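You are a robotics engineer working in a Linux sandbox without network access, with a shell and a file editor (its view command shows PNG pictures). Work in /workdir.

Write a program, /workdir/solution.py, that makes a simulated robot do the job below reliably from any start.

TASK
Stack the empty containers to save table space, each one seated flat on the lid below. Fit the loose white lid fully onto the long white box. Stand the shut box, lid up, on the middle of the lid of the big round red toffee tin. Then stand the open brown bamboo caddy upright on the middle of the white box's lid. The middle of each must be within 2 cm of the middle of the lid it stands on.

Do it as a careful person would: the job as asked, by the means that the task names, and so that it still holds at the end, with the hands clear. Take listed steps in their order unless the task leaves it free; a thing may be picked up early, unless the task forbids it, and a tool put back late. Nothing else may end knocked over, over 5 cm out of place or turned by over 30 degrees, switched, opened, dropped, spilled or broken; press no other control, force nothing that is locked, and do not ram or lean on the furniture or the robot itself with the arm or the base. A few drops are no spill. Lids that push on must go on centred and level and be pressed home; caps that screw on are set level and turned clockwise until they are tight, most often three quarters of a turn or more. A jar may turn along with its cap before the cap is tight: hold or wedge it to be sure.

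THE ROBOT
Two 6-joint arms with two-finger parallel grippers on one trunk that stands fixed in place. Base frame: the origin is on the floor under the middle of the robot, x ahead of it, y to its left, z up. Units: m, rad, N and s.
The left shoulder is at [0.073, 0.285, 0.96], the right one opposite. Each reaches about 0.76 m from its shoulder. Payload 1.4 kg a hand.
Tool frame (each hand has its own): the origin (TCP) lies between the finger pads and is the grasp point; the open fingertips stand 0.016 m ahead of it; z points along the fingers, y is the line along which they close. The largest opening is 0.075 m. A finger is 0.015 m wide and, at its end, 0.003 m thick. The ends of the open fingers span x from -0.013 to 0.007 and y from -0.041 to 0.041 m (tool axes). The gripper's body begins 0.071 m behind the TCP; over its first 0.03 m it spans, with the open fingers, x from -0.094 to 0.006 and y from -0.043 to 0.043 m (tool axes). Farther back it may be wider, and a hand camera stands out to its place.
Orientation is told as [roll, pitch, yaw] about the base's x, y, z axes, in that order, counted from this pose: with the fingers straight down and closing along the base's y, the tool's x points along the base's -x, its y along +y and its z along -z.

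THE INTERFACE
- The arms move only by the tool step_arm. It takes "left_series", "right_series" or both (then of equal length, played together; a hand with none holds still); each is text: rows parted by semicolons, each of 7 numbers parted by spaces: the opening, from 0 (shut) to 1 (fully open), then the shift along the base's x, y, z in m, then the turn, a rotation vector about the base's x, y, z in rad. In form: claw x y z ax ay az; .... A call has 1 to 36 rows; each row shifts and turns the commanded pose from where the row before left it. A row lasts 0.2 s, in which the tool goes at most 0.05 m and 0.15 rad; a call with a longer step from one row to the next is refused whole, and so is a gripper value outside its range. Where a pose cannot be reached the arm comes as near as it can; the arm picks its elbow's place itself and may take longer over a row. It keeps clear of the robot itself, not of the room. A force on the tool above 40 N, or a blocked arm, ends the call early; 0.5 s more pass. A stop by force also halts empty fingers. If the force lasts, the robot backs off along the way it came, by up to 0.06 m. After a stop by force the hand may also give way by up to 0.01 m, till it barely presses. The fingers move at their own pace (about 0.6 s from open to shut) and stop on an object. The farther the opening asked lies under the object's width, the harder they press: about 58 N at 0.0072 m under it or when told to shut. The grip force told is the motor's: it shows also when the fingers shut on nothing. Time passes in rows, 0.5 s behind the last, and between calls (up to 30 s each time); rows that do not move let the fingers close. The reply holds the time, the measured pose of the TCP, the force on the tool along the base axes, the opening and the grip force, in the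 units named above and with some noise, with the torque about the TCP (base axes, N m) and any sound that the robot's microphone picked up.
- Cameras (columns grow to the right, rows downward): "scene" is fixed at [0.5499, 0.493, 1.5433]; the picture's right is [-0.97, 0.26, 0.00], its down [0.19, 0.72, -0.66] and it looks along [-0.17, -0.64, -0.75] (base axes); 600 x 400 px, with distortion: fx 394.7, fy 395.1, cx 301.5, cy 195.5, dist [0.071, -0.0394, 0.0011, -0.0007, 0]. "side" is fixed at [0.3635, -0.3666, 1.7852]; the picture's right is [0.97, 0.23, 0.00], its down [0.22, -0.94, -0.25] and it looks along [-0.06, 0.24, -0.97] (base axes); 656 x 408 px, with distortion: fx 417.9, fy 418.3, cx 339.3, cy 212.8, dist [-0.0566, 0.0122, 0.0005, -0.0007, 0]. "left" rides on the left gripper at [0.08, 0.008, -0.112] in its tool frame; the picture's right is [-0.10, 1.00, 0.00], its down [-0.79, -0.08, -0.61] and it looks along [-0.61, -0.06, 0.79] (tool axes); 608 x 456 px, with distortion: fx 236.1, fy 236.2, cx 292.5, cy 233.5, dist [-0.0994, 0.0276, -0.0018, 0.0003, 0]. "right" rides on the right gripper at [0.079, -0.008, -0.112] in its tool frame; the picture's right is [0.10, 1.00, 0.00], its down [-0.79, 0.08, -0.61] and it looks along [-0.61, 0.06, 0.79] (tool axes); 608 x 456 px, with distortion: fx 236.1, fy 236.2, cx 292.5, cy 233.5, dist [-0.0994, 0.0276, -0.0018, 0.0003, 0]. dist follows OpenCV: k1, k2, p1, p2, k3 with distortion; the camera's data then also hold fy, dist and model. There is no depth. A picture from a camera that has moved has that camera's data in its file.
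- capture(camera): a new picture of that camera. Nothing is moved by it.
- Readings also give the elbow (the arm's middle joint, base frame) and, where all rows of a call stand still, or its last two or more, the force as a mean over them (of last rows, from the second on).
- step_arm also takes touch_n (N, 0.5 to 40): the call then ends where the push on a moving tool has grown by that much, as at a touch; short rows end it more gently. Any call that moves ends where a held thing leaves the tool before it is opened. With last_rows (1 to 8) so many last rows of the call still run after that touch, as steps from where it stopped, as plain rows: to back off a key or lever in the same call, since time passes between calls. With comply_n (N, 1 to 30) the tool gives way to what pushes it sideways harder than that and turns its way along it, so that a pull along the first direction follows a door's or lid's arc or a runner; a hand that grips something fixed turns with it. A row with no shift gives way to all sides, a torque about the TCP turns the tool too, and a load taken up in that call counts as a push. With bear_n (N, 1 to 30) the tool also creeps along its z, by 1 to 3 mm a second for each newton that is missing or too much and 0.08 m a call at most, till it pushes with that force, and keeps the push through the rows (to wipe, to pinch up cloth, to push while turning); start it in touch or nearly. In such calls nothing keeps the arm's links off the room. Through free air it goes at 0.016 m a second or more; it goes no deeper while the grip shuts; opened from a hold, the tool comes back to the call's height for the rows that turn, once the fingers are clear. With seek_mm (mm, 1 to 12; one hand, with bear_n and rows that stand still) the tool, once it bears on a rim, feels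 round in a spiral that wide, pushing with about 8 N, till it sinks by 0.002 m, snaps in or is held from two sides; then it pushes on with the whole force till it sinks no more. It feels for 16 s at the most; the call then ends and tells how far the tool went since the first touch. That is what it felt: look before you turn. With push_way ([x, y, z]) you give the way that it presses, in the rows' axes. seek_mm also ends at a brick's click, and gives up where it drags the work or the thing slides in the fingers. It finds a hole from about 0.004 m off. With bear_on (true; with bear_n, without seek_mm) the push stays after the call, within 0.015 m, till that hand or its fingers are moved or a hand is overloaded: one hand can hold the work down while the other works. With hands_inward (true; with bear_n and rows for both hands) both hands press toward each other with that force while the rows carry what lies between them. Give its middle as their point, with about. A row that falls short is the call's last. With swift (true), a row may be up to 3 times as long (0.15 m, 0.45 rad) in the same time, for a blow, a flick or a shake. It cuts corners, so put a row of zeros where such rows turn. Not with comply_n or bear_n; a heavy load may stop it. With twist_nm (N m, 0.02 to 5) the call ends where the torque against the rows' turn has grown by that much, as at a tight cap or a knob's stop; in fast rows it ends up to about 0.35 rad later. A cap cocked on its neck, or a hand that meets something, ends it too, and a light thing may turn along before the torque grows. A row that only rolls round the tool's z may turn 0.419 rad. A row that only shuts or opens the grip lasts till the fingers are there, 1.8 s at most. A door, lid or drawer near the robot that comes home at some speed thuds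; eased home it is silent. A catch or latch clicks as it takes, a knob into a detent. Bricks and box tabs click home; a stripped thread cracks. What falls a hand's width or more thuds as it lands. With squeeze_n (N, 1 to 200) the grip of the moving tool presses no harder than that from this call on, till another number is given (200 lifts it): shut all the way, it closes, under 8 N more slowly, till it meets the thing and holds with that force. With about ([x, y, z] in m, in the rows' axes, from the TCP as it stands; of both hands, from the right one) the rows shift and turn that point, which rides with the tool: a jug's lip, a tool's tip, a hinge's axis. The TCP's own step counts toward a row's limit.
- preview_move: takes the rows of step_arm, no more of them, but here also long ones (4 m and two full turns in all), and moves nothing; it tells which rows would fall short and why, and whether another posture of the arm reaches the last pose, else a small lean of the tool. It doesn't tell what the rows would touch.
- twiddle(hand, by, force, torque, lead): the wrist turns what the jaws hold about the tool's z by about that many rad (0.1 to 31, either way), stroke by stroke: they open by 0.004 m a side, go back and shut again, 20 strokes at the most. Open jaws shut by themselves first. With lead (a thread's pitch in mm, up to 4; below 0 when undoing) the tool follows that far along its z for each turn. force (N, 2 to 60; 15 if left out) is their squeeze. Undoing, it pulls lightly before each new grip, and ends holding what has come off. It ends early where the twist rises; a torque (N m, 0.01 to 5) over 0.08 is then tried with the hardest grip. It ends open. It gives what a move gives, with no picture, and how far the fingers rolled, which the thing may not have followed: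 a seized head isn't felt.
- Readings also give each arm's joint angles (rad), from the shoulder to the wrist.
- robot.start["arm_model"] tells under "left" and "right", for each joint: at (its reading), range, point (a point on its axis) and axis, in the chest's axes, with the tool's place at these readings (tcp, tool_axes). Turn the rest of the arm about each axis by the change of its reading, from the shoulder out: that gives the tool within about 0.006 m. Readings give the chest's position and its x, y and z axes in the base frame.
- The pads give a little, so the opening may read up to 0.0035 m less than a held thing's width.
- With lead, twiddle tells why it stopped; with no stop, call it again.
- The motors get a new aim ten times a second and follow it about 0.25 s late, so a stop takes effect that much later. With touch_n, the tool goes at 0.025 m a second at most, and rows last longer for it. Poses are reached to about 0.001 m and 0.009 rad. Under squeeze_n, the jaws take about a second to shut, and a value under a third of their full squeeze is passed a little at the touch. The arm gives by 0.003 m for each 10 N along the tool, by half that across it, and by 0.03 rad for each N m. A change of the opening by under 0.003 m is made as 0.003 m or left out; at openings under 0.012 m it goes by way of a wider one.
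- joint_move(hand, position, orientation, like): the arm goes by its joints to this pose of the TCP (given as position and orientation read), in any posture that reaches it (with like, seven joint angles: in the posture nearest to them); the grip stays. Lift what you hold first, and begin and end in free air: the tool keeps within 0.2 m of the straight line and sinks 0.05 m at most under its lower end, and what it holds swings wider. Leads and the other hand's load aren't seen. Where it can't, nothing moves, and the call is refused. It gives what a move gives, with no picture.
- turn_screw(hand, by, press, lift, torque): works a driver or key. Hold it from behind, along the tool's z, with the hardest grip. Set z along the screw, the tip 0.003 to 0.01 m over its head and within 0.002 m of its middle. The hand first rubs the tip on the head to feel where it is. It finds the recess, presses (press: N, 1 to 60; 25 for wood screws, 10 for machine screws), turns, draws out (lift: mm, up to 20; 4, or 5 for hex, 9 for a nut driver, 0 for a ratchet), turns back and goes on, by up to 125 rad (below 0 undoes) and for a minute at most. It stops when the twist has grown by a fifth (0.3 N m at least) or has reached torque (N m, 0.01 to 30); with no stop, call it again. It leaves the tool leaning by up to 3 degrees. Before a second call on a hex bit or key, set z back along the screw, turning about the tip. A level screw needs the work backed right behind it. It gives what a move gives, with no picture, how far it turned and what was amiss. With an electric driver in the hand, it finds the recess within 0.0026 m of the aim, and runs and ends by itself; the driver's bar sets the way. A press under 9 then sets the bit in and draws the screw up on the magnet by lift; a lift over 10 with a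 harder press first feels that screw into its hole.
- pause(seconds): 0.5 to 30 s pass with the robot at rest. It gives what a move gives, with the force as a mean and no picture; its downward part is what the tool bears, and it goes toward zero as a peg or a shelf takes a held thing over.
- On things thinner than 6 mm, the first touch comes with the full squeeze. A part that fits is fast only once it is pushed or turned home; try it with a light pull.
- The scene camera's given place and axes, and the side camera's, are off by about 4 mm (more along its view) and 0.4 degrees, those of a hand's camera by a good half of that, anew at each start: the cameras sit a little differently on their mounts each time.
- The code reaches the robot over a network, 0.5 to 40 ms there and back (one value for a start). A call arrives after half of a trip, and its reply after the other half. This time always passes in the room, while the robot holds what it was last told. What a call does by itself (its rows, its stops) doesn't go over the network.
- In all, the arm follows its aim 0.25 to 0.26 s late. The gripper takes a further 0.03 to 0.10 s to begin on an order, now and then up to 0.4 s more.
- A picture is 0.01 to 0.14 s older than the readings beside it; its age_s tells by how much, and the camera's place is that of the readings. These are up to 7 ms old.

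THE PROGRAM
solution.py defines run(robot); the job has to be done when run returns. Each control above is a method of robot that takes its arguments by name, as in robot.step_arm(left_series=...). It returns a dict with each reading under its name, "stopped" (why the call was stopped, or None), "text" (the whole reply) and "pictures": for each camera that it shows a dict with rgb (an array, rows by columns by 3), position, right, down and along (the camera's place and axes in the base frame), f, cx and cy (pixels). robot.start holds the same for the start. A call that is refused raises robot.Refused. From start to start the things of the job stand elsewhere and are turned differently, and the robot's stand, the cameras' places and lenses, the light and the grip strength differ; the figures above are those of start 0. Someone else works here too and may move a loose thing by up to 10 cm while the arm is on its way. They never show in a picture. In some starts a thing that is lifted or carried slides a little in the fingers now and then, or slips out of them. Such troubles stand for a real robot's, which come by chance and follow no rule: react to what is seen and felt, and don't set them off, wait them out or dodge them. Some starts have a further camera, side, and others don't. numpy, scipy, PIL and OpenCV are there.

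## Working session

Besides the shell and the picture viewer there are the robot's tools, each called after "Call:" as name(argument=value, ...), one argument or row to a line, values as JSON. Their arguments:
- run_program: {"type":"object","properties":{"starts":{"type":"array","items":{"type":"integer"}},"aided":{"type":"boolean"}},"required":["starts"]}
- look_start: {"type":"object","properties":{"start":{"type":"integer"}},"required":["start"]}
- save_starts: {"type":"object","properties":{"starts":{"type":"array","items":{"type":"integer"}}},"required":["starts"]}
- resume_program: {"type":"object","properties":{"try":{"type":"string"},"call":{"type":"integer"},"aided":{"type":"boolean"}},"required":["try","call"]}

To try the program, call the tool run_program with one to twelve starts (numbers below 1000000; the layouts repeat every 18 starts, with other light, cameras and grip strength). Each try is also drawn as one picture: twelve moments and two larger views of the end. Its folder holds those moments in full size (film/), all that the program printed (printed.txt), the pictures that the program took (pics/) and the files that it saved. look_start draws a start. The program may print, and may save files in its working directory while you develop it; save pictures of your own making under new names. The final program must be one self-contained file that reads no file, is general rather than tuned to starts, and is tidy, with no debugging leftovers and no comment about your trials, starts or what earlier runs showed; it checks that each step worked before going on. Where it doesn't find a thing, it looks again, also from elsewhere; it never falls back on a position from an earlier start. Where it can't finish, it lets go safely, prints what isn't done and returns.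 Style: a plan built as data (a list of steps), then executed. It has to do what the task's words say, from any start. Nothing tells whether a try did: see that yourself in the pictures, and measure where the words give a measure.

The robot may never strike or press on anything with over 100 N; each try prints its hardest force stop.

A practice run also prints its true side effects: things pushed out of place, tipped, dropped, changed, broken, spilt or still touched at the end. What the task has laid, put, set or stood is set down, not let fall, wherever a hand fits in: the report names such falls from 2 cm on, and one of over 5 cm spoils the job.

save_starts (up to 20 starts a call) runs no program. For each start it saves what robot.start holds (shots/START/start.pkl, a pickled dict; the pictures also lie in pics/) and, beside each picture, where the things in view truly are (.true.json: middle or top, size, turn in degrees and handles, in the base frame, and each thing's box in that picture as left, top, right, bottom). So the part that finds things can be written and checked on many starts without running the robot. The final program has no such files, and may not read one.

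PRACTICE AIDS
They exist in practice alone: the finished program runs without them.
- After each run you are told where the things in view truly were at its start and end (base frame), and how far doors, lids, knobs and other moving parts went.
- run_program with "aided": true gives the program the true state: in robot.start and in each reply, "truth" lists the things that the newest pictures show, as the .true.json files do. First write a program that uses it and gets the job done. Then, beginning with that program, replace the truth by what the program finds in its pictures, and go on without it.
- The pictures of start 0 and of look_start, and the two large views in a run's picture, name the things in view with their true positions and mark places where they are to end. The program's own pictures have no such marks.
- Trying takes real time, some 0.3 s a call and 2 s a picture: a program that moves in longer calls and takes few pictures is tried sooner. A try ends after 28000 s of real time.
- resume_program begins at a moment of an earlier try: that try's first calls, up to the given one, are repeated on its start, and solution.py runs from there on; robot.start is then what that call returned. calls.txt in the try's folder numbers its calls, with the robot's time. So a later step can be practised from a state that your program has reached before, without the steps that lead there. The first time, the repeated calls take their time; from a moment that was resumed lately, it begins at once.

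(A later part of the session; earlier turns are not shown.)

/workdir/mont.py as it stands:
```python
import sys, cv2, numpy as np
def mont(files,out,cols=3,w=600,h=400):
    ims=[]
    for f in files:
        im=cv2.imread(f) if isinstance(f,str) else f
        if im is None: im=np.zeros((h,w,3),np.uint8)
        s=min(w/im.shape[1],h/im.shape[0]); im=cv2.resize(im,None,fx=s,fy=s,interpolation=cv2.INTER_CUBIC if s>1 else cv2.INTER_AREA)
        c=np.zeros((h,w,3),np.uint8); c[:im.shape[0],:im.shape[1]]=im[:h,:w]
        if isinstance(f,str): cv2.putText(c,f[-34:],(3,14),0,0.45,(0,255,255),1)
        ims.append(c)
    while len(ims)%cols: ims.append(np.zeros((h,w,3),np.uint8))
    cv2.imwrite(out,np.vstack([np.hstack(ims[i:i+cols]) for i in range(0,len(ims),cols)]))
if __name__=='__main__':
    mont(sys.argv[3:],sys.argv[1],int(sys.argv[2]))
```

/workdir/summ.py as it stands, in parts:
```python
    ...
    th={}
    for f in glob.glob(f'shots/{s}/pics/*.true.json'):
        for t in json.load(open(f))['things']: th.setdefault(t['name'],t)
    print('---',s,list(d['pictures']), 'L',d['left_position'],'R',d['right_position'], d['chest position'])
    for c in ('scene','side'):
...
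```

View /workdir/view/a.png

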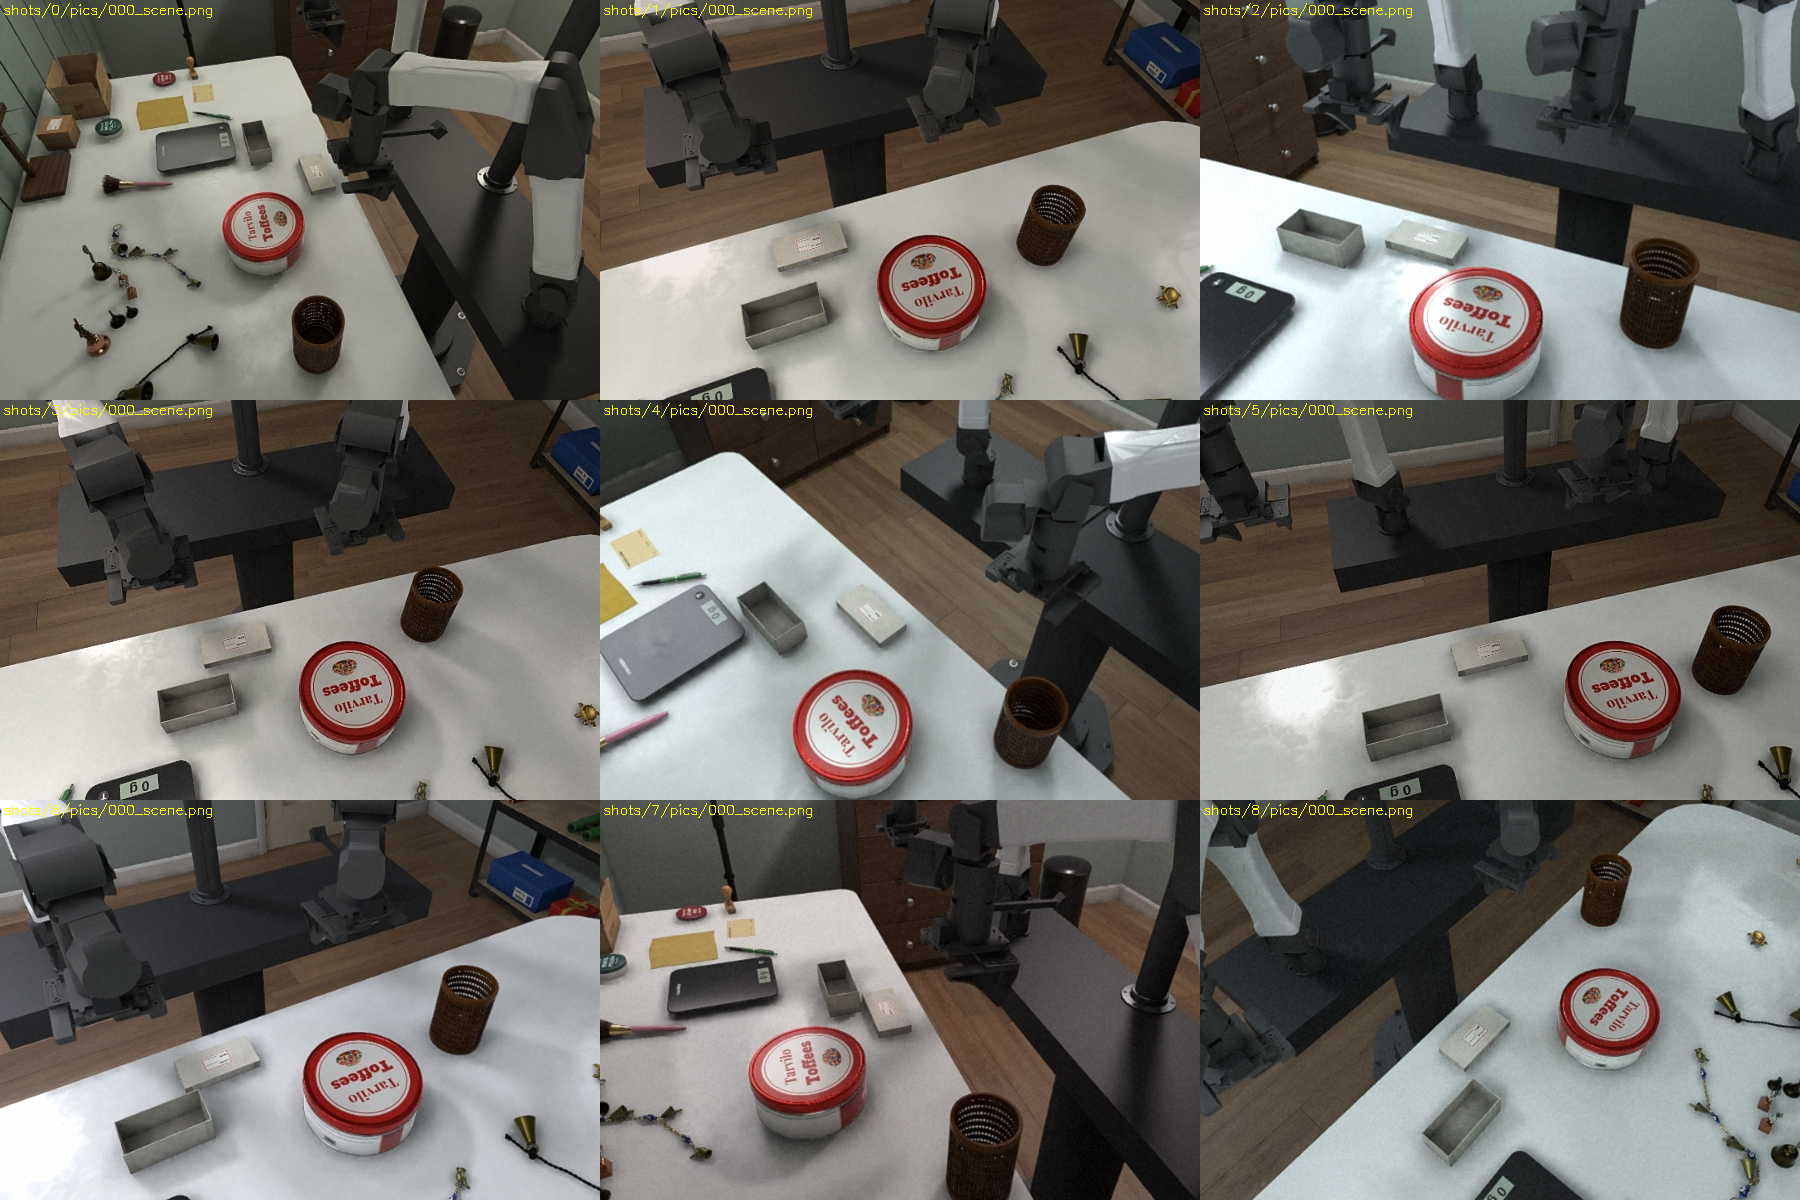

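View /workdir/view/b.png

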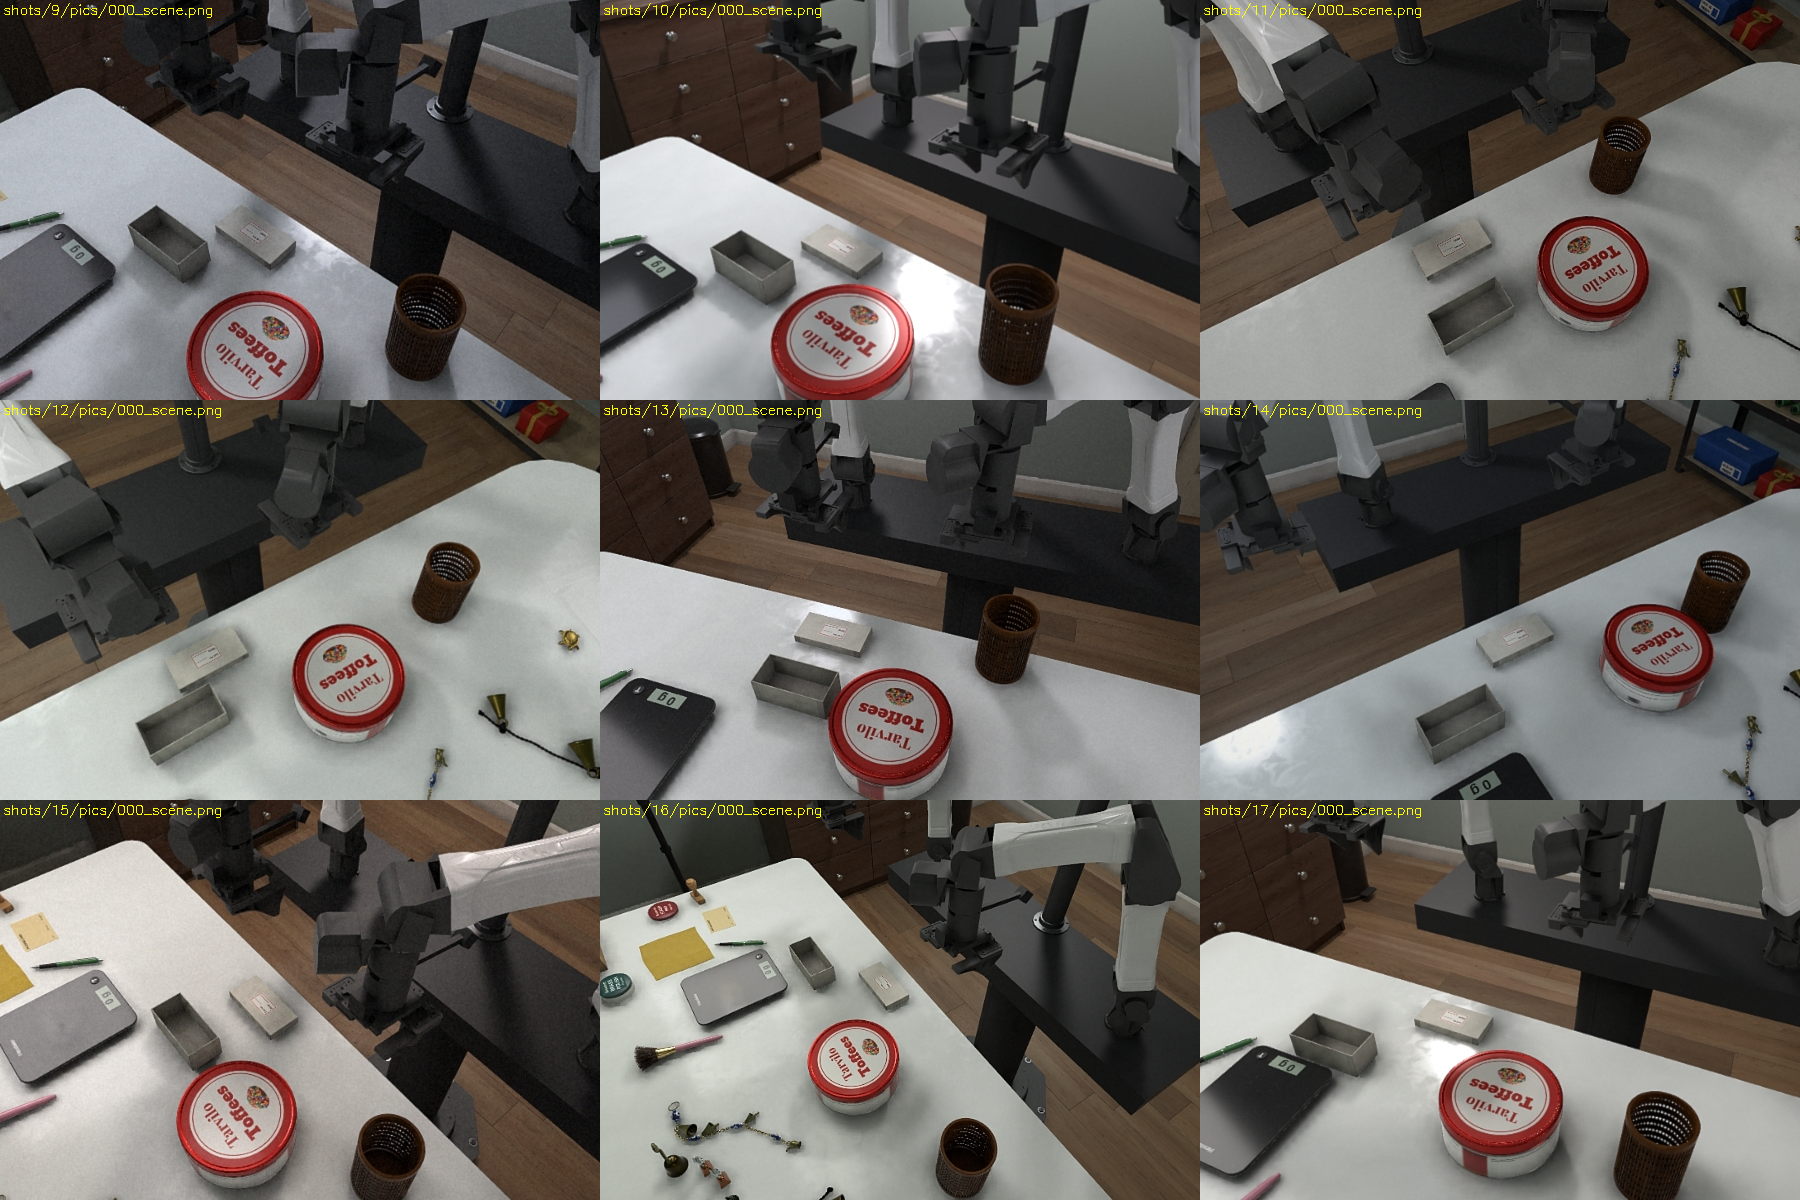

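```bash
cd /workdir; python3 mont.py view/a.png 3 $(for i in 1 3 6 9 11 13; do echo shots/$i/pics/000_right.png; done) $(for i in 1 3 6; do echo shots/$i/pics/000_side.png; done); python3 - <<'E'
import cv2
im=cv2.imread('shots/3/pics/000_right.png'); cv2.imwrite('view/b.png',cv2.resize(im,None,fx=2.5,fy=2.5,interpolation=cv2.INTER_CUBIC))
E
```

```text
(no output)
```

View /workdir/view/a.png

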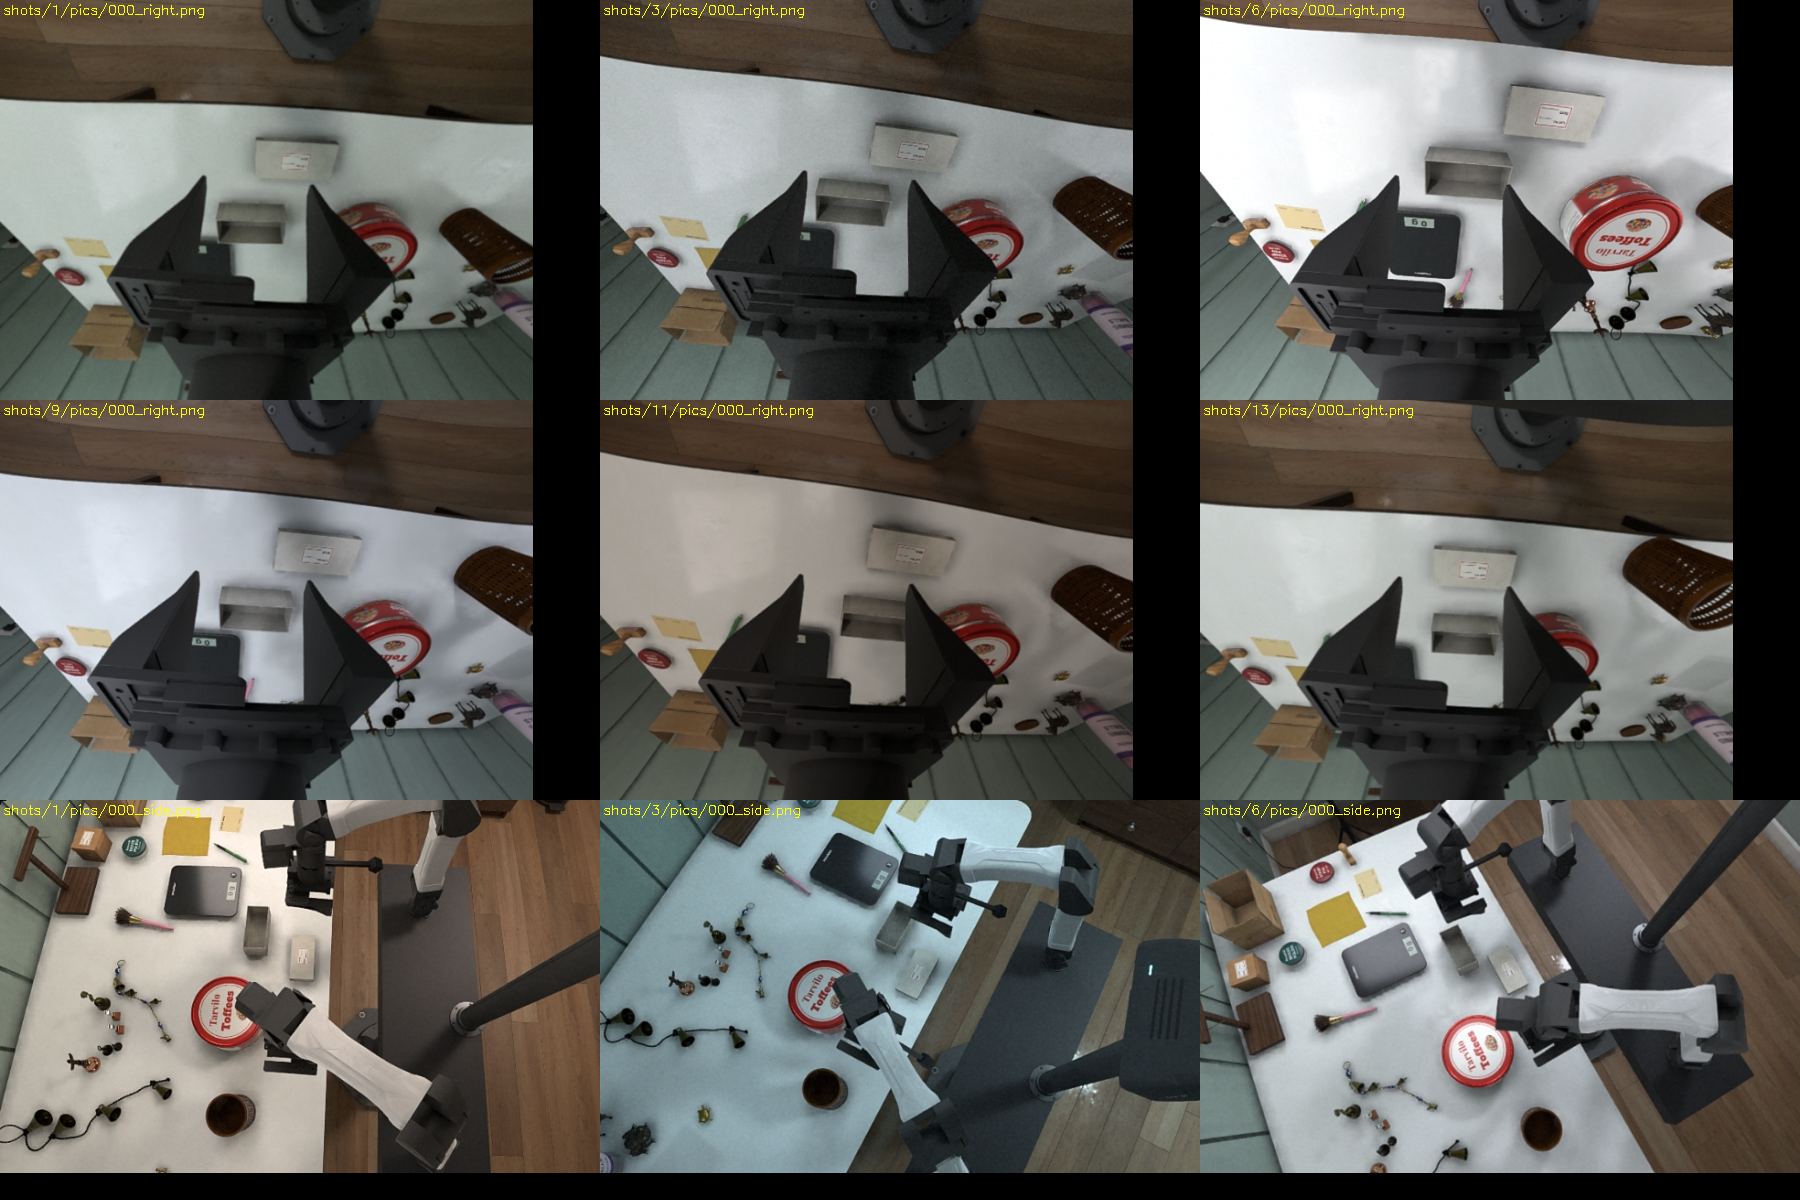

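View /workdir/view/b.png

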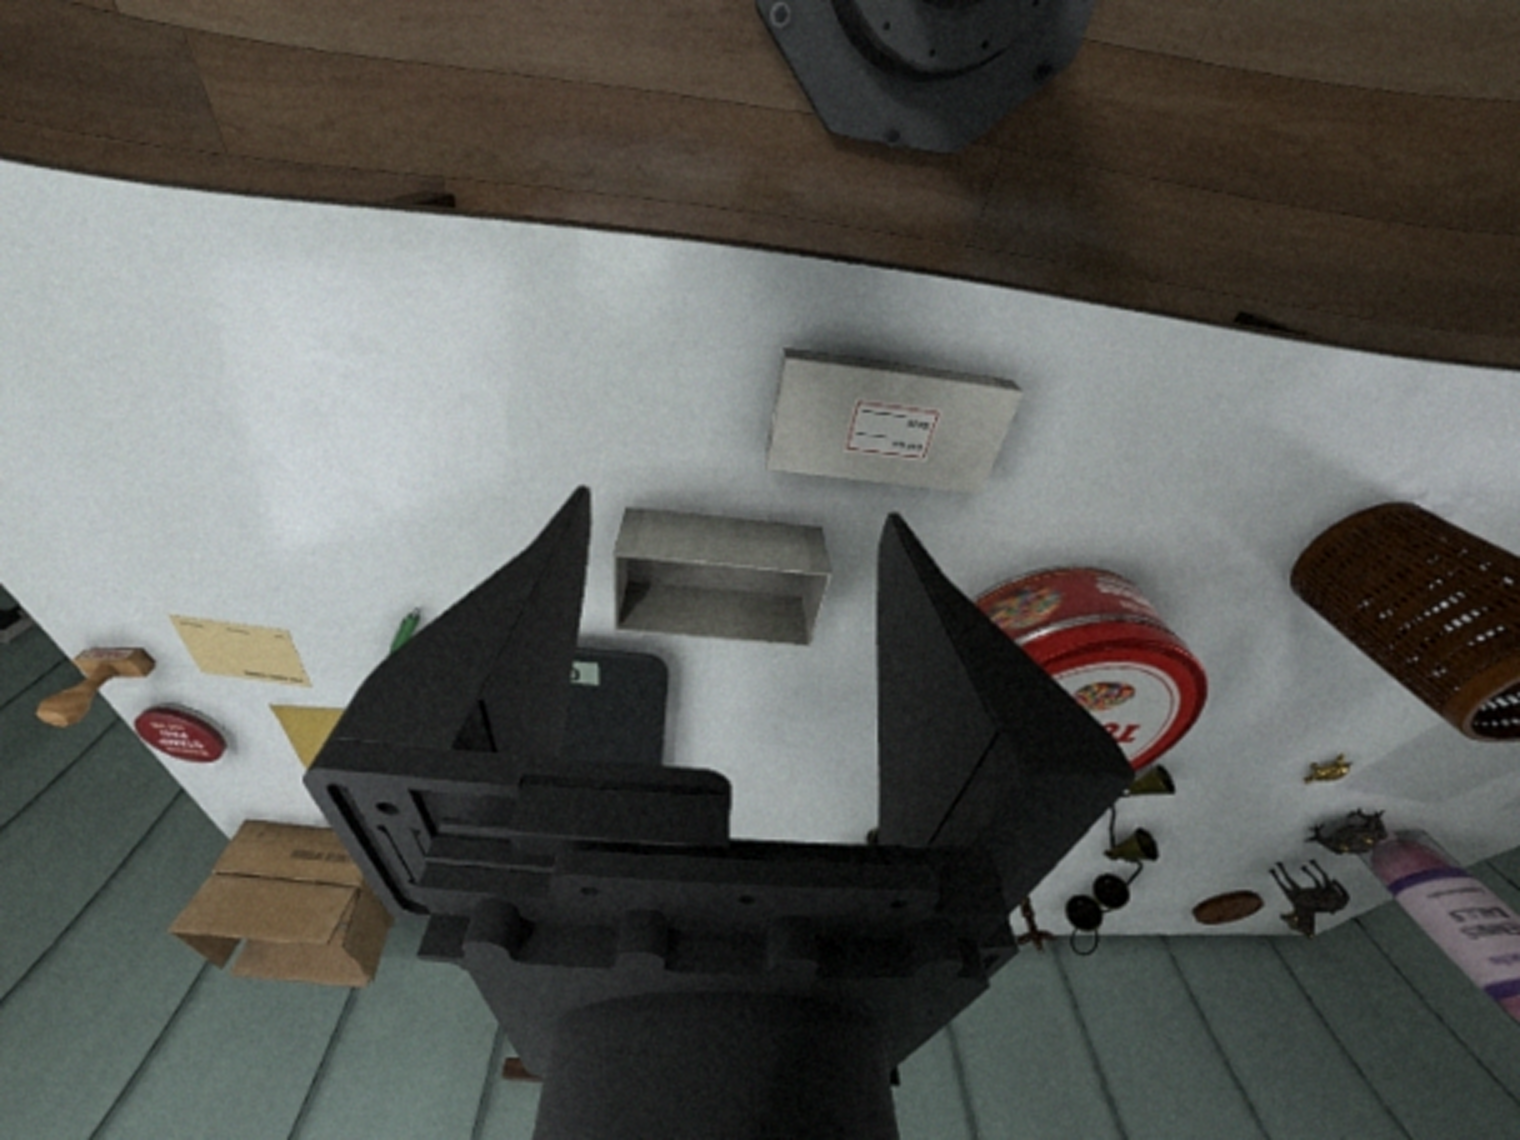

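```bash
cd /workdir; cat > kin_explore.py <<'E'
import pickle, numpy as np
from scipy.spatial.transform import Rotation as Rot
np.set_printoptions(precision=4,suppress=True)
def fk(m,q):
    R=np.eye(3);t=np.zeros(3);pts=[];axs=[]
    for i in range(7):
        a=np.array(m['axis'][i]);p=np.array(m['point'][i])
        pts.append(R@p+t);axs.append(R@a)
        if not a.any(): continue
        Ri=Rot.from_rotvec(a/np.linalg.norm(a)*(q[i]-m['at'][i])).as_matrix()
        t=t+R@(p-Ri@p);R=R@Ri
    return R@np.array(m['tcp'])+t,R@np.array(m['tool_axes']).T,np.array(pts),np.array(axs)
for s in (0,5):
  d=pickle.load(open(f'shots/{s}/start.pkl','rb'))
  for h in ('left','right'):
    m=d['arm_model'][h]
    for q in ([0,0,0,np.pi/2,0,np.pi/2,0],):
        p,R,pts,axs=fk(m,q)
        print(h,q,'\n',p,'\n',R,'\n',np.hstack([pts,axs]))
E
python3 kin_explore.py
```

```text
left [0, 0, 0, 1.5707963267948966, 0, 1.5707963267948966, 0] 
 [0.5653 0.3    0.2801] 
 [[ 0.0001  0.      1.    ]
 [ 0.      1.     -0.0001]
 [-1.      0.      0.0001]] 
 [[ 0.06    0.3    -0.0409  0.      0.     -1.    ]
 [ 0.08    0.3     0.      0.      1.      0.    ]
 [ 0.08    0.3     0.      0.      0.      0.    ]
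 [ 0.08    0.2999  0.264   0.      1.      0.    ]
 [ 0.325   0.3     0.324   0.      1.      0.    ]
 [ 0.399   0.3     0.3636 -0.      0.      1.    ]
 [ 0.4343  0.2999  0.3241 -1.      0.0001 -0.0001]]
right [0, 0, 0, 1.5707963267948966, 0, 1.5707963267948966, 0] 
 [ 0.5652 -0.3     0.28  ] 
 [[-0.0001 -0.      1.    ]
 [ 0.0001  1.     -0.    ]
 [-1.      0.     -0.0001]] 
 [[ 0.06   -0.3    -0.0409  0.      0.      1.    ]
 [ 0.08   -0.3     0.     -0.      1.      0.    ]
 [ 0.08   -0.3     0.      0.      0.      0.    ]
 [ 0.08   -0.3     0.264  -0.      1.     -0.    ]
 [ 0.325  -0.3     0.324  -0.      1.      0.    ]
 [ 0.399  -0.3     0.3635 -0.     -0.     -1.    ]
 [ 0.4343 -0.2999  0.3241  1.     -0.     -0.0001]]
left [0, 0, 0, 1.5707963267948966, 0, 1.5707963267948966, 0] 
 [0.5652 0.3    0.2801] 
 [[-0.0001  0.0001  1.    ]
 [ 0.      1.     -0.0001]
 [-1.      0.     -0.0001]] 
 [[ 0.06    0.3    -0.0409  0.      0.     -1.    ]
 [ 0.0799  0.3     0.     -0.      1.      0.    ]
 [ 0.0799  0.3     0.      0.      0.      0.    ]
 [ 0.08    0.2999  0.264  -0.      1.      0.    ]
 [ 0.325   0.3     0.324  -0.      1.      0.    ]
 [ 0.399   0.3     0.3635  0.0001  0.      1.    ]
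 [ 0.4343  0.3     0.324  -1.      0.0001  0.0001]]
right [0, 0, 0, 1.5707963267948966, 0, 1.5707963267948966, 0] 
 [ 0.5654 -0.3     0.28  ] 
 [[-0.     -0.      1.    ]
 [-0.0001  1.      0.    ]
 [-1.     -0.     -0.    ]] 
 [[ 0.06   -0.3    -0.0409  0.      0.      1.    ]
 [ 0.08   -0.3     0.     -0.      1.      0.    ]
 [ 0.08   -0.3     0.      0.      0.      0.    ]
 [ 0.08   -0.3     0.264  -0.      1.     -0.    ]
 [ 0.325  -0.3     0.324  -0.      1.     -0.    ]
 [ 0.399  -0.3     0.3634 -0.0001 -0.     -1.    ]
 [ 0.4343 -0.3     0.324   1.      0.     -0.    ]]
```

```bash
cd /workdir; cat > kin.py <<'E'
import numpy as np
from scipy.spatial.transform import Rotation as Rot
DOWN=np.diag([-1.,1,-1])
def tool(yaw,lean=0.):
    return Rot.from_euler('z',yaw).as_matrix()@Rot.from_euler('y',-lean).as_matrix()@DOWN
def ik(hand,p,R):
    s=1 if hand=='left' else -1
    W=p-0.1663*R[:,2]-0.044*R[:,0]-np.array([0.06,0.3*s,0.96])
    az=np.arctan2(W[1],W[0]); er=np.array([np.cos(az),np.sin(az),0]); et=np.array([-er[1],er[0],0])
    z=R[:,2]; side=np.arcsin(z@et); pitch=np.arctan2(-z[2],z@er)
    r=np.hypot(W[0],W[1])-0.02-0.074*np.cos(pitch); h=W[2]+0.074*np.sin(pitch)
    d=np.hypot(r,h); a,b=0.264,0.2522
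    dd=min(d,a+b-1e-6)
    bend=np.pi-np.arccos((a*a+b*b-dd*dd)/(2*a*b))
    q2=np.pi/2-np.arctan2(h,r)-np.arccos((a*a+dd*dd-b*b)/(2*a*dd))
    q3=bend+0.2402
    q4=pitch-(q2+q3-np.pi/2)
    x0=np.cross(et,np.cos(pitch)*er-np.sin(pitch)*np.array([0,0,1.]))
    roll=np.arctan2(R[:,0]@np.cross(z,x0),R[:,0]@x0)
    return d,np.array([az,q2,q3,q4,side,roll])
E
cat > k2.py <<'E'
from kin import *
import pickle,json,glob
np.set_printoptions(precision=3,suppress=True)
d=pickle.load(open('shots/0/start.pkl','rb'))
for h in ('left','right'):
    print(ik(h,np.array(d[h+'_position']),Rot.from_euler('xyz',d[h+'_orientation']).as_matrix()@DOWN),d[h+'_joint angles'])
def ok(h,p,R,m=0.505):
    d,q=ik(h,p,R); return d<m and abs(q[3])<1.5 and abs(q[4])<1.5 and abs(q[5])<2.0
for s in range(18):
    th={}
    for f in glob.glob(f'shots/{s}/pics/*.true.json'):
        for t in json.load(open(f))['things']: th.setdefault(t['name'],np.array(t['centre']))
    tin=th['toffee tin'];cad=th['bamboo caddy'];box=th['long white box'];lid=th['long white box lid']
    out=[s,tin[:2]]
    for h in ('left','right'):
        best=None
        for lean in range(0,75,5):
            for sg in (1,-1):
              for yaw in range(-180,180,10):
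                R=tool(np.radians(yaw),np.radians(lean)*sg)
                for side in (1,-1):
                    p=np.r_[tin[:2],1.02]+side*0.044*R[:,1]
                    if ok(h,p,R): best=best or (lean*sg,yaw,side)
            if best:break
        out.append((h,best))
    best=None
    for lean in range(0,75,5):
        for sg in (1,-1):
            for yaw in range(-180,180,10):
                R=tool(np.radians(yaw),np.radians(lean)*sg)
                if ok('right',np.r_[tin[:2],0.885],R): best=best or (lean*sg,yaw)
        if best:break
    out.append(('box',best))
    out.append([(y,round(ik('right',np.r_[box[:2],0.82],tool(np.radians(y)))[0],3),round(ik('right',np.r_[box[:2],0.82],tool(np.radians(y)))[1][5],2),round(ik('right',np.r_[lid[:2],0.77],tool(np.radians(y)))[1][5],2)) for y in (90,-90)])
    print(*[str(o).replace('np.float64','') for o in out])
E
python3 k2.py
```

```text
(np.float64(0.4371250302469977), array([-0.83 ,  0.413,  1.362,  1.36 ,  0.007, -0.827])) [0.829, 0.412, 0.0, 1.363, 1.36, 1.578, 0.826]
(np.float64(0.37484078396898923), array([-0.933,  0.027,  1.757,  1.352, -0.007, -0.931])) [-0.934, 0.028, 0.0, 1.756, 1.353, 1.578, -0.932]
0 [ 0.5  -0.05] ('left', (-30, -160, -1)) ('right', (-20, -90, -1)) ('box', (0, -80)) [(90, (0.391), (-1.67), (-1.16)), (-90, (0.408), (1.26), (1.67))]
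1 [0.55 0.  ] ('left', (-40, -150, -1)) ('right', (-40, 150, 1)) ('box', (30, 10)) [(90, (0.445), (-1.36), (-1.08)), (-90, (0.435), (1.59), (1.81))]
2 [ 0.55 -0.05] ('left', (50, -70, -1)) ('right', (-30, -90, -1)) ('box', (-20, -90)) [(90, (0.384), (-1.71), (-1.22)), (-90, (0.405), (1.22), (1.65))]
3 [0.55 0.05] ('left', (-30, 90, 1)) ('right', (50, 0, -1)) ('box', (35, 30)) [(90, (0.432), (-1.28), (-0.97)), (-90, (0.415), (1.66), (1.96))]
4 [ 0.6  -0.05] ('left', (55, -50, -1)) ('right', (45, 0, -1)) ('box', (35, 10)) [(90, (0.5), (-1.56), (-1.26)), (-90, (0.507), (1.41), (1.64))]
5 [0.55 0.  ] ('left', (-40, -150, -1)) ('right', (-40, 150, 1)) ('box', (30, 10)) [(90, (0.426), (-1.59), (-1.08)), (-90, (0.437), (1.35), (1.81))]
6 [0.5  0.05] ('left', (-20, -150, -1)) ('right', (-30, 160, 1)) ('box', (-25, 160)) [(90, (0.367), (-1.31), (-0.88)), (-90, (0.355), (1.6), (2.02))]
7 [ 0.55 -0.05] ('left', (50, -70, -1)) ('right', (-30, -90, -1)) ('box', (-20, -90)) [(90, (0.383), (-1.52), (-1.22)), (-90, (0.388), (1.4), (1.65))]
8 [0.55 0.  ] ('left', (-40, -150, -1)) ('right', (-40, 150, 1)) ('box', (30, 10)) [(90, (0.405), (-1.53), (-1.08)), (-90, (0.41), (1.4), (1.81))]
9 [0.55 0.05] ('left', (-30, 90, 1)) ('right', (50, 0, -1)) ('box', (35, 30)) [(90, (0.434), (-1.29), (-0.97)), (-90, (0.419), (1.65), (1.96))]
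10 [0.55 0.  ] ('left', (-40, -150, -1)) ('right', (-40, 150, 1)) ('box', (30, 10)) [(90, (0.444), (-1.36), (-1.08)), (-90, (0.435), (1.58), (1.81))]
11 [0.55 0.05] ('left', (-30, 90, 1)) ('right', (50, 0, -1)) ('box', (35, 30)) [(90, (0.473), (-1.18), (-0.97)), (-90, (0.448), (1.78), (1.96))]
12 [0.5 0. ] ('left', (-30, -150, -1)) ('right', (-30, -80, -1)) ('box', (-15, -80)) [(90, (0.358), (-1.35), (-1.01)), (-90, (0.35), (1.55), (1.86))]
13 [ 0.55 -0.05] ('left', (50, -70, -1)) ('right', (-30, -90, -1)) ('box', (-20, -90)) [(90, (0.455), (-1.33), (-1.22)), (-90, (0.442), (1.62), (1.65))]
14 [0.6 0. ] ('left', (50, -50, -1)) ('right', (50, 0, -1)) ('box', (40, 10)) [(90, (0.468), (-1.6), (-1.14)), (-90, (0.478), (1.36), (1.78))]
15 [0.55 0.  ] ('left', (-40, -150, -1)) ('right', (-40, 150, 1)) ('box', (30, 10)) [(90, (0.468), (-1.29), (-1.08)), (-90, (0.452), (1.66), (1.81))]
16 [0.55 0.05] ('left', (-30, 90, 1)) ('right', (50, 0, -1)) ('box', (35, 30)) [(90, (0.426), (-1.43), (-0.97)), (-90, (0.423), (1.51), (1.96))]
17 [ 0.55 -0.05] ('left', (50, -70, -1)) ('right', (-30, -90, -1)) ('box', (-20, -90)) [(90, (0.459), (-1.65), (-1.22)), (-90, (0.474), (1.3), (1.65))]
```

```bash
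cd /workdir; cat > base_exp.py <<'E'
import numpy as np, pickle
from scipy.spatial.transform import Rotation as Rot
np.set_printoptions(precision=4,suppress=True,linewidth=200)
DOWN=np.diag([-1.,1,-1])
def tool(yaw,lean=0.):
    return Rot.from_euler('z',yaw,degrees=True).as_matrix()@Rot.from_euler('y',-lean,degrees=True).as_matrix()@DOWN
class X:
    def __init__(s,robot):
        s.r=robot; s.last=robot.start; s.claw={'left':1.,'right':1.}; s.th={}; s.n=0; s.note(robot.start)
    def note(s,rep):
        for k in rep:
            if k not in('pictures',): s.last[k]=rep[k]
        for t in rep.get('truth') or []: s.th[t['name']]=t
        return rep
    def pose(s,h):
        return np.array(s.last[h+'_position']),Rot.from_euler('xyz',s.last[h+'_orientation']).as_matrix()@DOWN
    def rows(s,h,rows,tag='',**kw):
        txt='; '.join(' '.join('%.5f'%v for v in r) for r in rows)
        rep=s.note(s.r.step_arm(**{h+'_series':txt},**kw))
        s.show(h,tag,rep)
        return rep
    def show(s,h,tag,rep):
        print('%-14s t=%.1f'%(tag,rep['clock']),rep[h+'_position'],rep[h+'_orientation'],'F',rep[h+'_ft_force'],'T',rep[h+'_torque'],'gap',rep[h+'_finger_gap'],rep[h+'_grip_force'],rep['stopped'],list(rep.get('pictures',{})),[l for l in rep['text'].split('\n') if not l.startswith(('left_','right_','clock','chest'))])
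    def go(s,h,p,R=None,step=0.04,tag='go',**kw):
        p0,R0=s.pose(h); R=R0 if R is None else R
        d=np.array(p)-p0; w=Rot.from_matrix(R@R0.T).as_rotvec()
        n=int(max(np.ceil(np.linalg.norm(d)/step),np.ceil(np.linalg.norm(w)/0.12),1))
        rows=[[s.claw[h],*(d/n),*(w/n)]]*n
        for i in range(0,n,36): rep=s.rows(h,rows[i:i+36],tag,**kw)
        return rep
    def shift(s,h,d,step=0.04,tag='shift',**kw):
        d=np.array(d,float); n=int(max(np.ceil(np.linalg.norm(d)/step),1))
        return s.rows(h,[[s.claw[h],*(d/n),0,0,0]]*n,tag,**kw)
    def grip(s,h,c,**kw):
        s.claw[h]=c; return s.rows(h,[[c,0,0,0,0,0,0]]*3,'grip',**kw)
    def look(s,cam,*names):
        rep=s.note(s.r.capture(camera=cam))
        for n in names:
            t=s.th[n]; print('    ',n,t['centre'],t['yaw'],t['tilt'],t['foot_top_z'])
        return rep
    def c(s,n): return np.array(s.th[n]['centre'])
LID,BOX,TIN,CAD='long white box lid','long white box','toffee tin lid','bamboo caddy'
E
cat > e1.py <<'E'
def run(robot):
    x=X(robot); h='right'
    print(robot.start['truth'])
    lid=x.c(LID); box=x.c(BOX)
    R=tool(90)
    x.go(h,[lid[0],lid[1],0.9],R); x.go(h,[lid[0],lid[1],0.9],R)
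    rep=x.look(h,LID,BOX); print(rep.keys()); print(rep['text'])
    lid=x.c(LID)
    x.go(h,[lid[0],lid[1],0.80],R); x.go(h,[lid[0],lid[1],0.80],R)
    x.look(h,LID,BOX)
    x.go(h,[lid[0],lid[1],0.770],R,touch_n=4,step=0.005)
    x.look(h,LID)
    x.grip(h,0,squeeze_n=12)
    x.look(h,LID)
    x.shift(h,[0,0,0.07])
    x.look(h,LID,BOX)
    box=x.c(BOX); off=x.c(LID)-x.pose(h)[0]; print('off',off)
    p=np.array([box[0],box[1],0.802+0.009+0.004])-off
    x.go(h,p+[0,0,0.015],R,step=0.02)
    x.go(h,p,R); x.go(h,p,R)
    x.look(h,LID,BOX); x.look('scene',LID,BOX)
    x.shift(h,[0,0,-0.024],step=0.002,touch_n=3)
    x.look(h,LID,BOX); x.look('scene',LID,BOX)
    x.shift(h,[0,0,-0.02],step=0.002,touch_n=6)
    x.look(h,LID,BOX)
    x.shift(h,[0,0,-0.02],step=0.002,touch_n=10)
    x.look(h,LID,BOX)
    x.shift(h,[0,0,0.05],step=0.01)
    x.look(h,LID,BOX); x.look('scene',LID,BOX)
    x.shift(h,[0,0,-0.06],step=0.004,touch_n=3)
    x.grip(h,1)
    x.shift(h,[0,0,0.1])
    x.look(h,LID,BOX)
E
cat base_exp.py e1.py > solution.py
```

```text
(no output)
```

Call:
run_program(
  starts=[1],
  aided=true,
)

```text
start 1: the program ran to its end; ended at 25 s after 31 calls; force stops 0; side effects: none; picture: runs/002_start1/film.png
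truly, at the start (base frame, m): long white box middle [0.503, -0.249, 0.776], turned -90.0 degrees; toffee tin lid middle [0.55, 0.0, 0.82], turned -90.0 degrees; bamboo caddy middle [0.512, 0.248, 0.818], turned 90.0 degrees; long white box lid middle [0.37, -0.18, 0.759], turned -90.0 degrees; toffee tin middle [0.55, 0.0, 0.788], turned -90.0 degrees; postal scale tare button middle [0.594, -0.435, 0.769], slid to -0.0 (shut 0.0, open 0.002); postal scale middle [0.68, -0.38, 0.759], turned -90.0 degrees
truly, at the end (base frame, m): long white box middle [0.504, -0.25, 0.776], turned -90.0 degrees; toffee tin lid middle [0.55, 0.0, 0.82], turned -90.0 degrees; bamboo caddy middle [0.512, 0.248, 0.818], turned 90.0 degrees; long white box lid middle [0.386, -0.208, 0.759], turned -110.0 degrees; postal scale tare button middle [0.594, -0.435, 0.769], slid to -0.0 (shut 0.0, open 0.002); postal scale middle [0.68, -0.38, 0.759], turned -90.0 degrees; toffee tin middle [0.55, 0.0, 0.788], turned -90.0 degrees; pen middle [0.615, -0.525, 0.755], turned -30.0 degrees; small chain bell clapper middle [0.763, -0.034, 0.753], turned to 0.0 degrees (shut -26.0, open 26.0); small chain bell middle [0.776, -0.031, 0.756], turned to -0.2 degrees (shut 0.0, open 360.0); makeup brush middle [0.84, -0.27, 0.766], turned -10.0 degrees; tiny chain bell middle [0.725, 0.067, 0.756], turned to 0.0 degrees (shut 0.0, open 360.0); medium chain bell clapper middle [0.836, -0.055, 0.754], turned to 0.0 degrees (shut -25.0, open 25.0); medium chain bell middle [0.85, -0.053, 0.757], turned to -1.3 degrees (shut 0.0, open 360.0)
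truly, parts that move: postal scale tare button slides from 0 (shut) to 2 (open) mm: -0 at the start, -0 to -0 on the way, -0 at the end; small chain bell clapper turns from -26 (shut) to 26 (open) degrees: 0 at the start, 0 to 0 on the way, 0 at the end; small chain bell turns from 0 (shut) to 360 (open) degrees: -0.2 at the start, -0.2 to -0.2 on the way, -0.2 at the end; tiny chain bell turns from 0 (shut) to 360 (open) degrees: 0 at the start, 0 to 0 on the way, 0 at the end; medium chain bell turns from 0 (shut) to 360 (open) degrees: -1.3 at the start, -1.3 to -1.3 on the way, -1.3 at the end; large chain bell turns from 0 (shut) to 360 (open) degrees: 0.3 at the start, 0.3 to 0.3 on the way, 0.3 at the end; medium chain bell clapper turns from -25 (shut) to 25 (open) degrees: 0 at the start, 0 to 0 on the way, 0 at the end
 as the tool got"]
     long white box lid [0.503, -0.246, 0.812] -92.0 1 [0.802, 0.822]
     long white box [0.503, -0.25, 0.777] -90.0 1 [0.75, 0.803]
shift          t=19.5 [0.5035, -0.2507, 0.8213] [0.011, 0.007, 1.573] F [-1.2, -0.8, 0.3] T [0.05, 0.01, -0.01] gap 0.0658 12.4 stopped in row 10 (right hand): the force on the tool changed by as much as was asked; the commanded pose now lies on the row's line, as far along as the tool got [] ["right joints allow a turn about the tool's z of: [3.491, -0.524]", "stopped in row 10 (right hand): the force on the tool changed by as much as was asked; the commanded pose now lies on the row's line, as far along as the tool got"]
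     long white box lid [0.501, -0.246, 0.812] -92.0 2 [0.802, 0.822]
     long white box [0.503, -0.25, 0.776] -90.0 0 [0.75, 0.802]
shift          t=21.1 [0.5021, -0.252, 0.8604] [0.019, 0.009, 1.571] F [2.6, 1.4, -1.6] T [-0.02, -0.04, 0.01] gap 0.0658 12.7 None [] ["right joints allow a turn about the tool's z of: [3.491, -0.524]"]
     long white box lid [0.5, -0.246, 0.85] -92.0 2 [0.84, 0.861]
     long white box [0.503, -0.25, 0.776] -90.0 0 [0.75, 0.802]
     long white box lid [0.5, -0.246, 0.851] -92.0 2 [0.84, 0.861]
     long white box [0.503, -0.25, 0.776] -90.0 0 [0.75, 0.802]
shift          t=21.9 [0.5021, -0.2514, 0.86] [0.019, 0.009, 1.573] F [-0.2, -0.5, 0.0] T [-0.01, -0.04, -0.02] gap 0.0658 12.6 stopped in row 2 (right hand): the force on the tool changed by as much as was asked; the commanded pose now lies on the row's line, as far along as the tool got [] ["right joints allow a turn about the tool's z of: [3.491, -0.524]", "stopped in row 2 (right hand): the force on the tool changed by as much as was asked; the commanded pose now lies on the row's line, as far along as the tool got"]
grip           t=24.0 [0.5012, -0.2524, 0.8601] [0.025, 0.011, 1.571] F [-8.1, -1.9, -1.7] T [0.0, -0.07, -0.02] gap 0.0748 0.0 None [] ["right joints allow a turn about the tool's z of: [3.491, -0.524]"]
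shift          t=25.1 [0.4995, -0.2518, 0.9499] [0.026, 0.01, 1.572] F [-9.5, -1.3, -3.9] T [-0.01, -0.07, 0.03] gap 0.0748 0.0 None [] ['right hand out of reach, approached as far as the arm can: row 3 (row 3: joint 4 at its end (1 is at the shoulder); short by 0.01 m and 0.0 rad)', "right joints allow a turn about the tool's z of: [0.0, -0.524]"]
     long white box lid [0.386, -0.208, 0.759] -110.0 180 [0.75, 0.768]
     long white box [0.504, -0.25, 0.776] -90.0 0 [0.75, 0.802]
```

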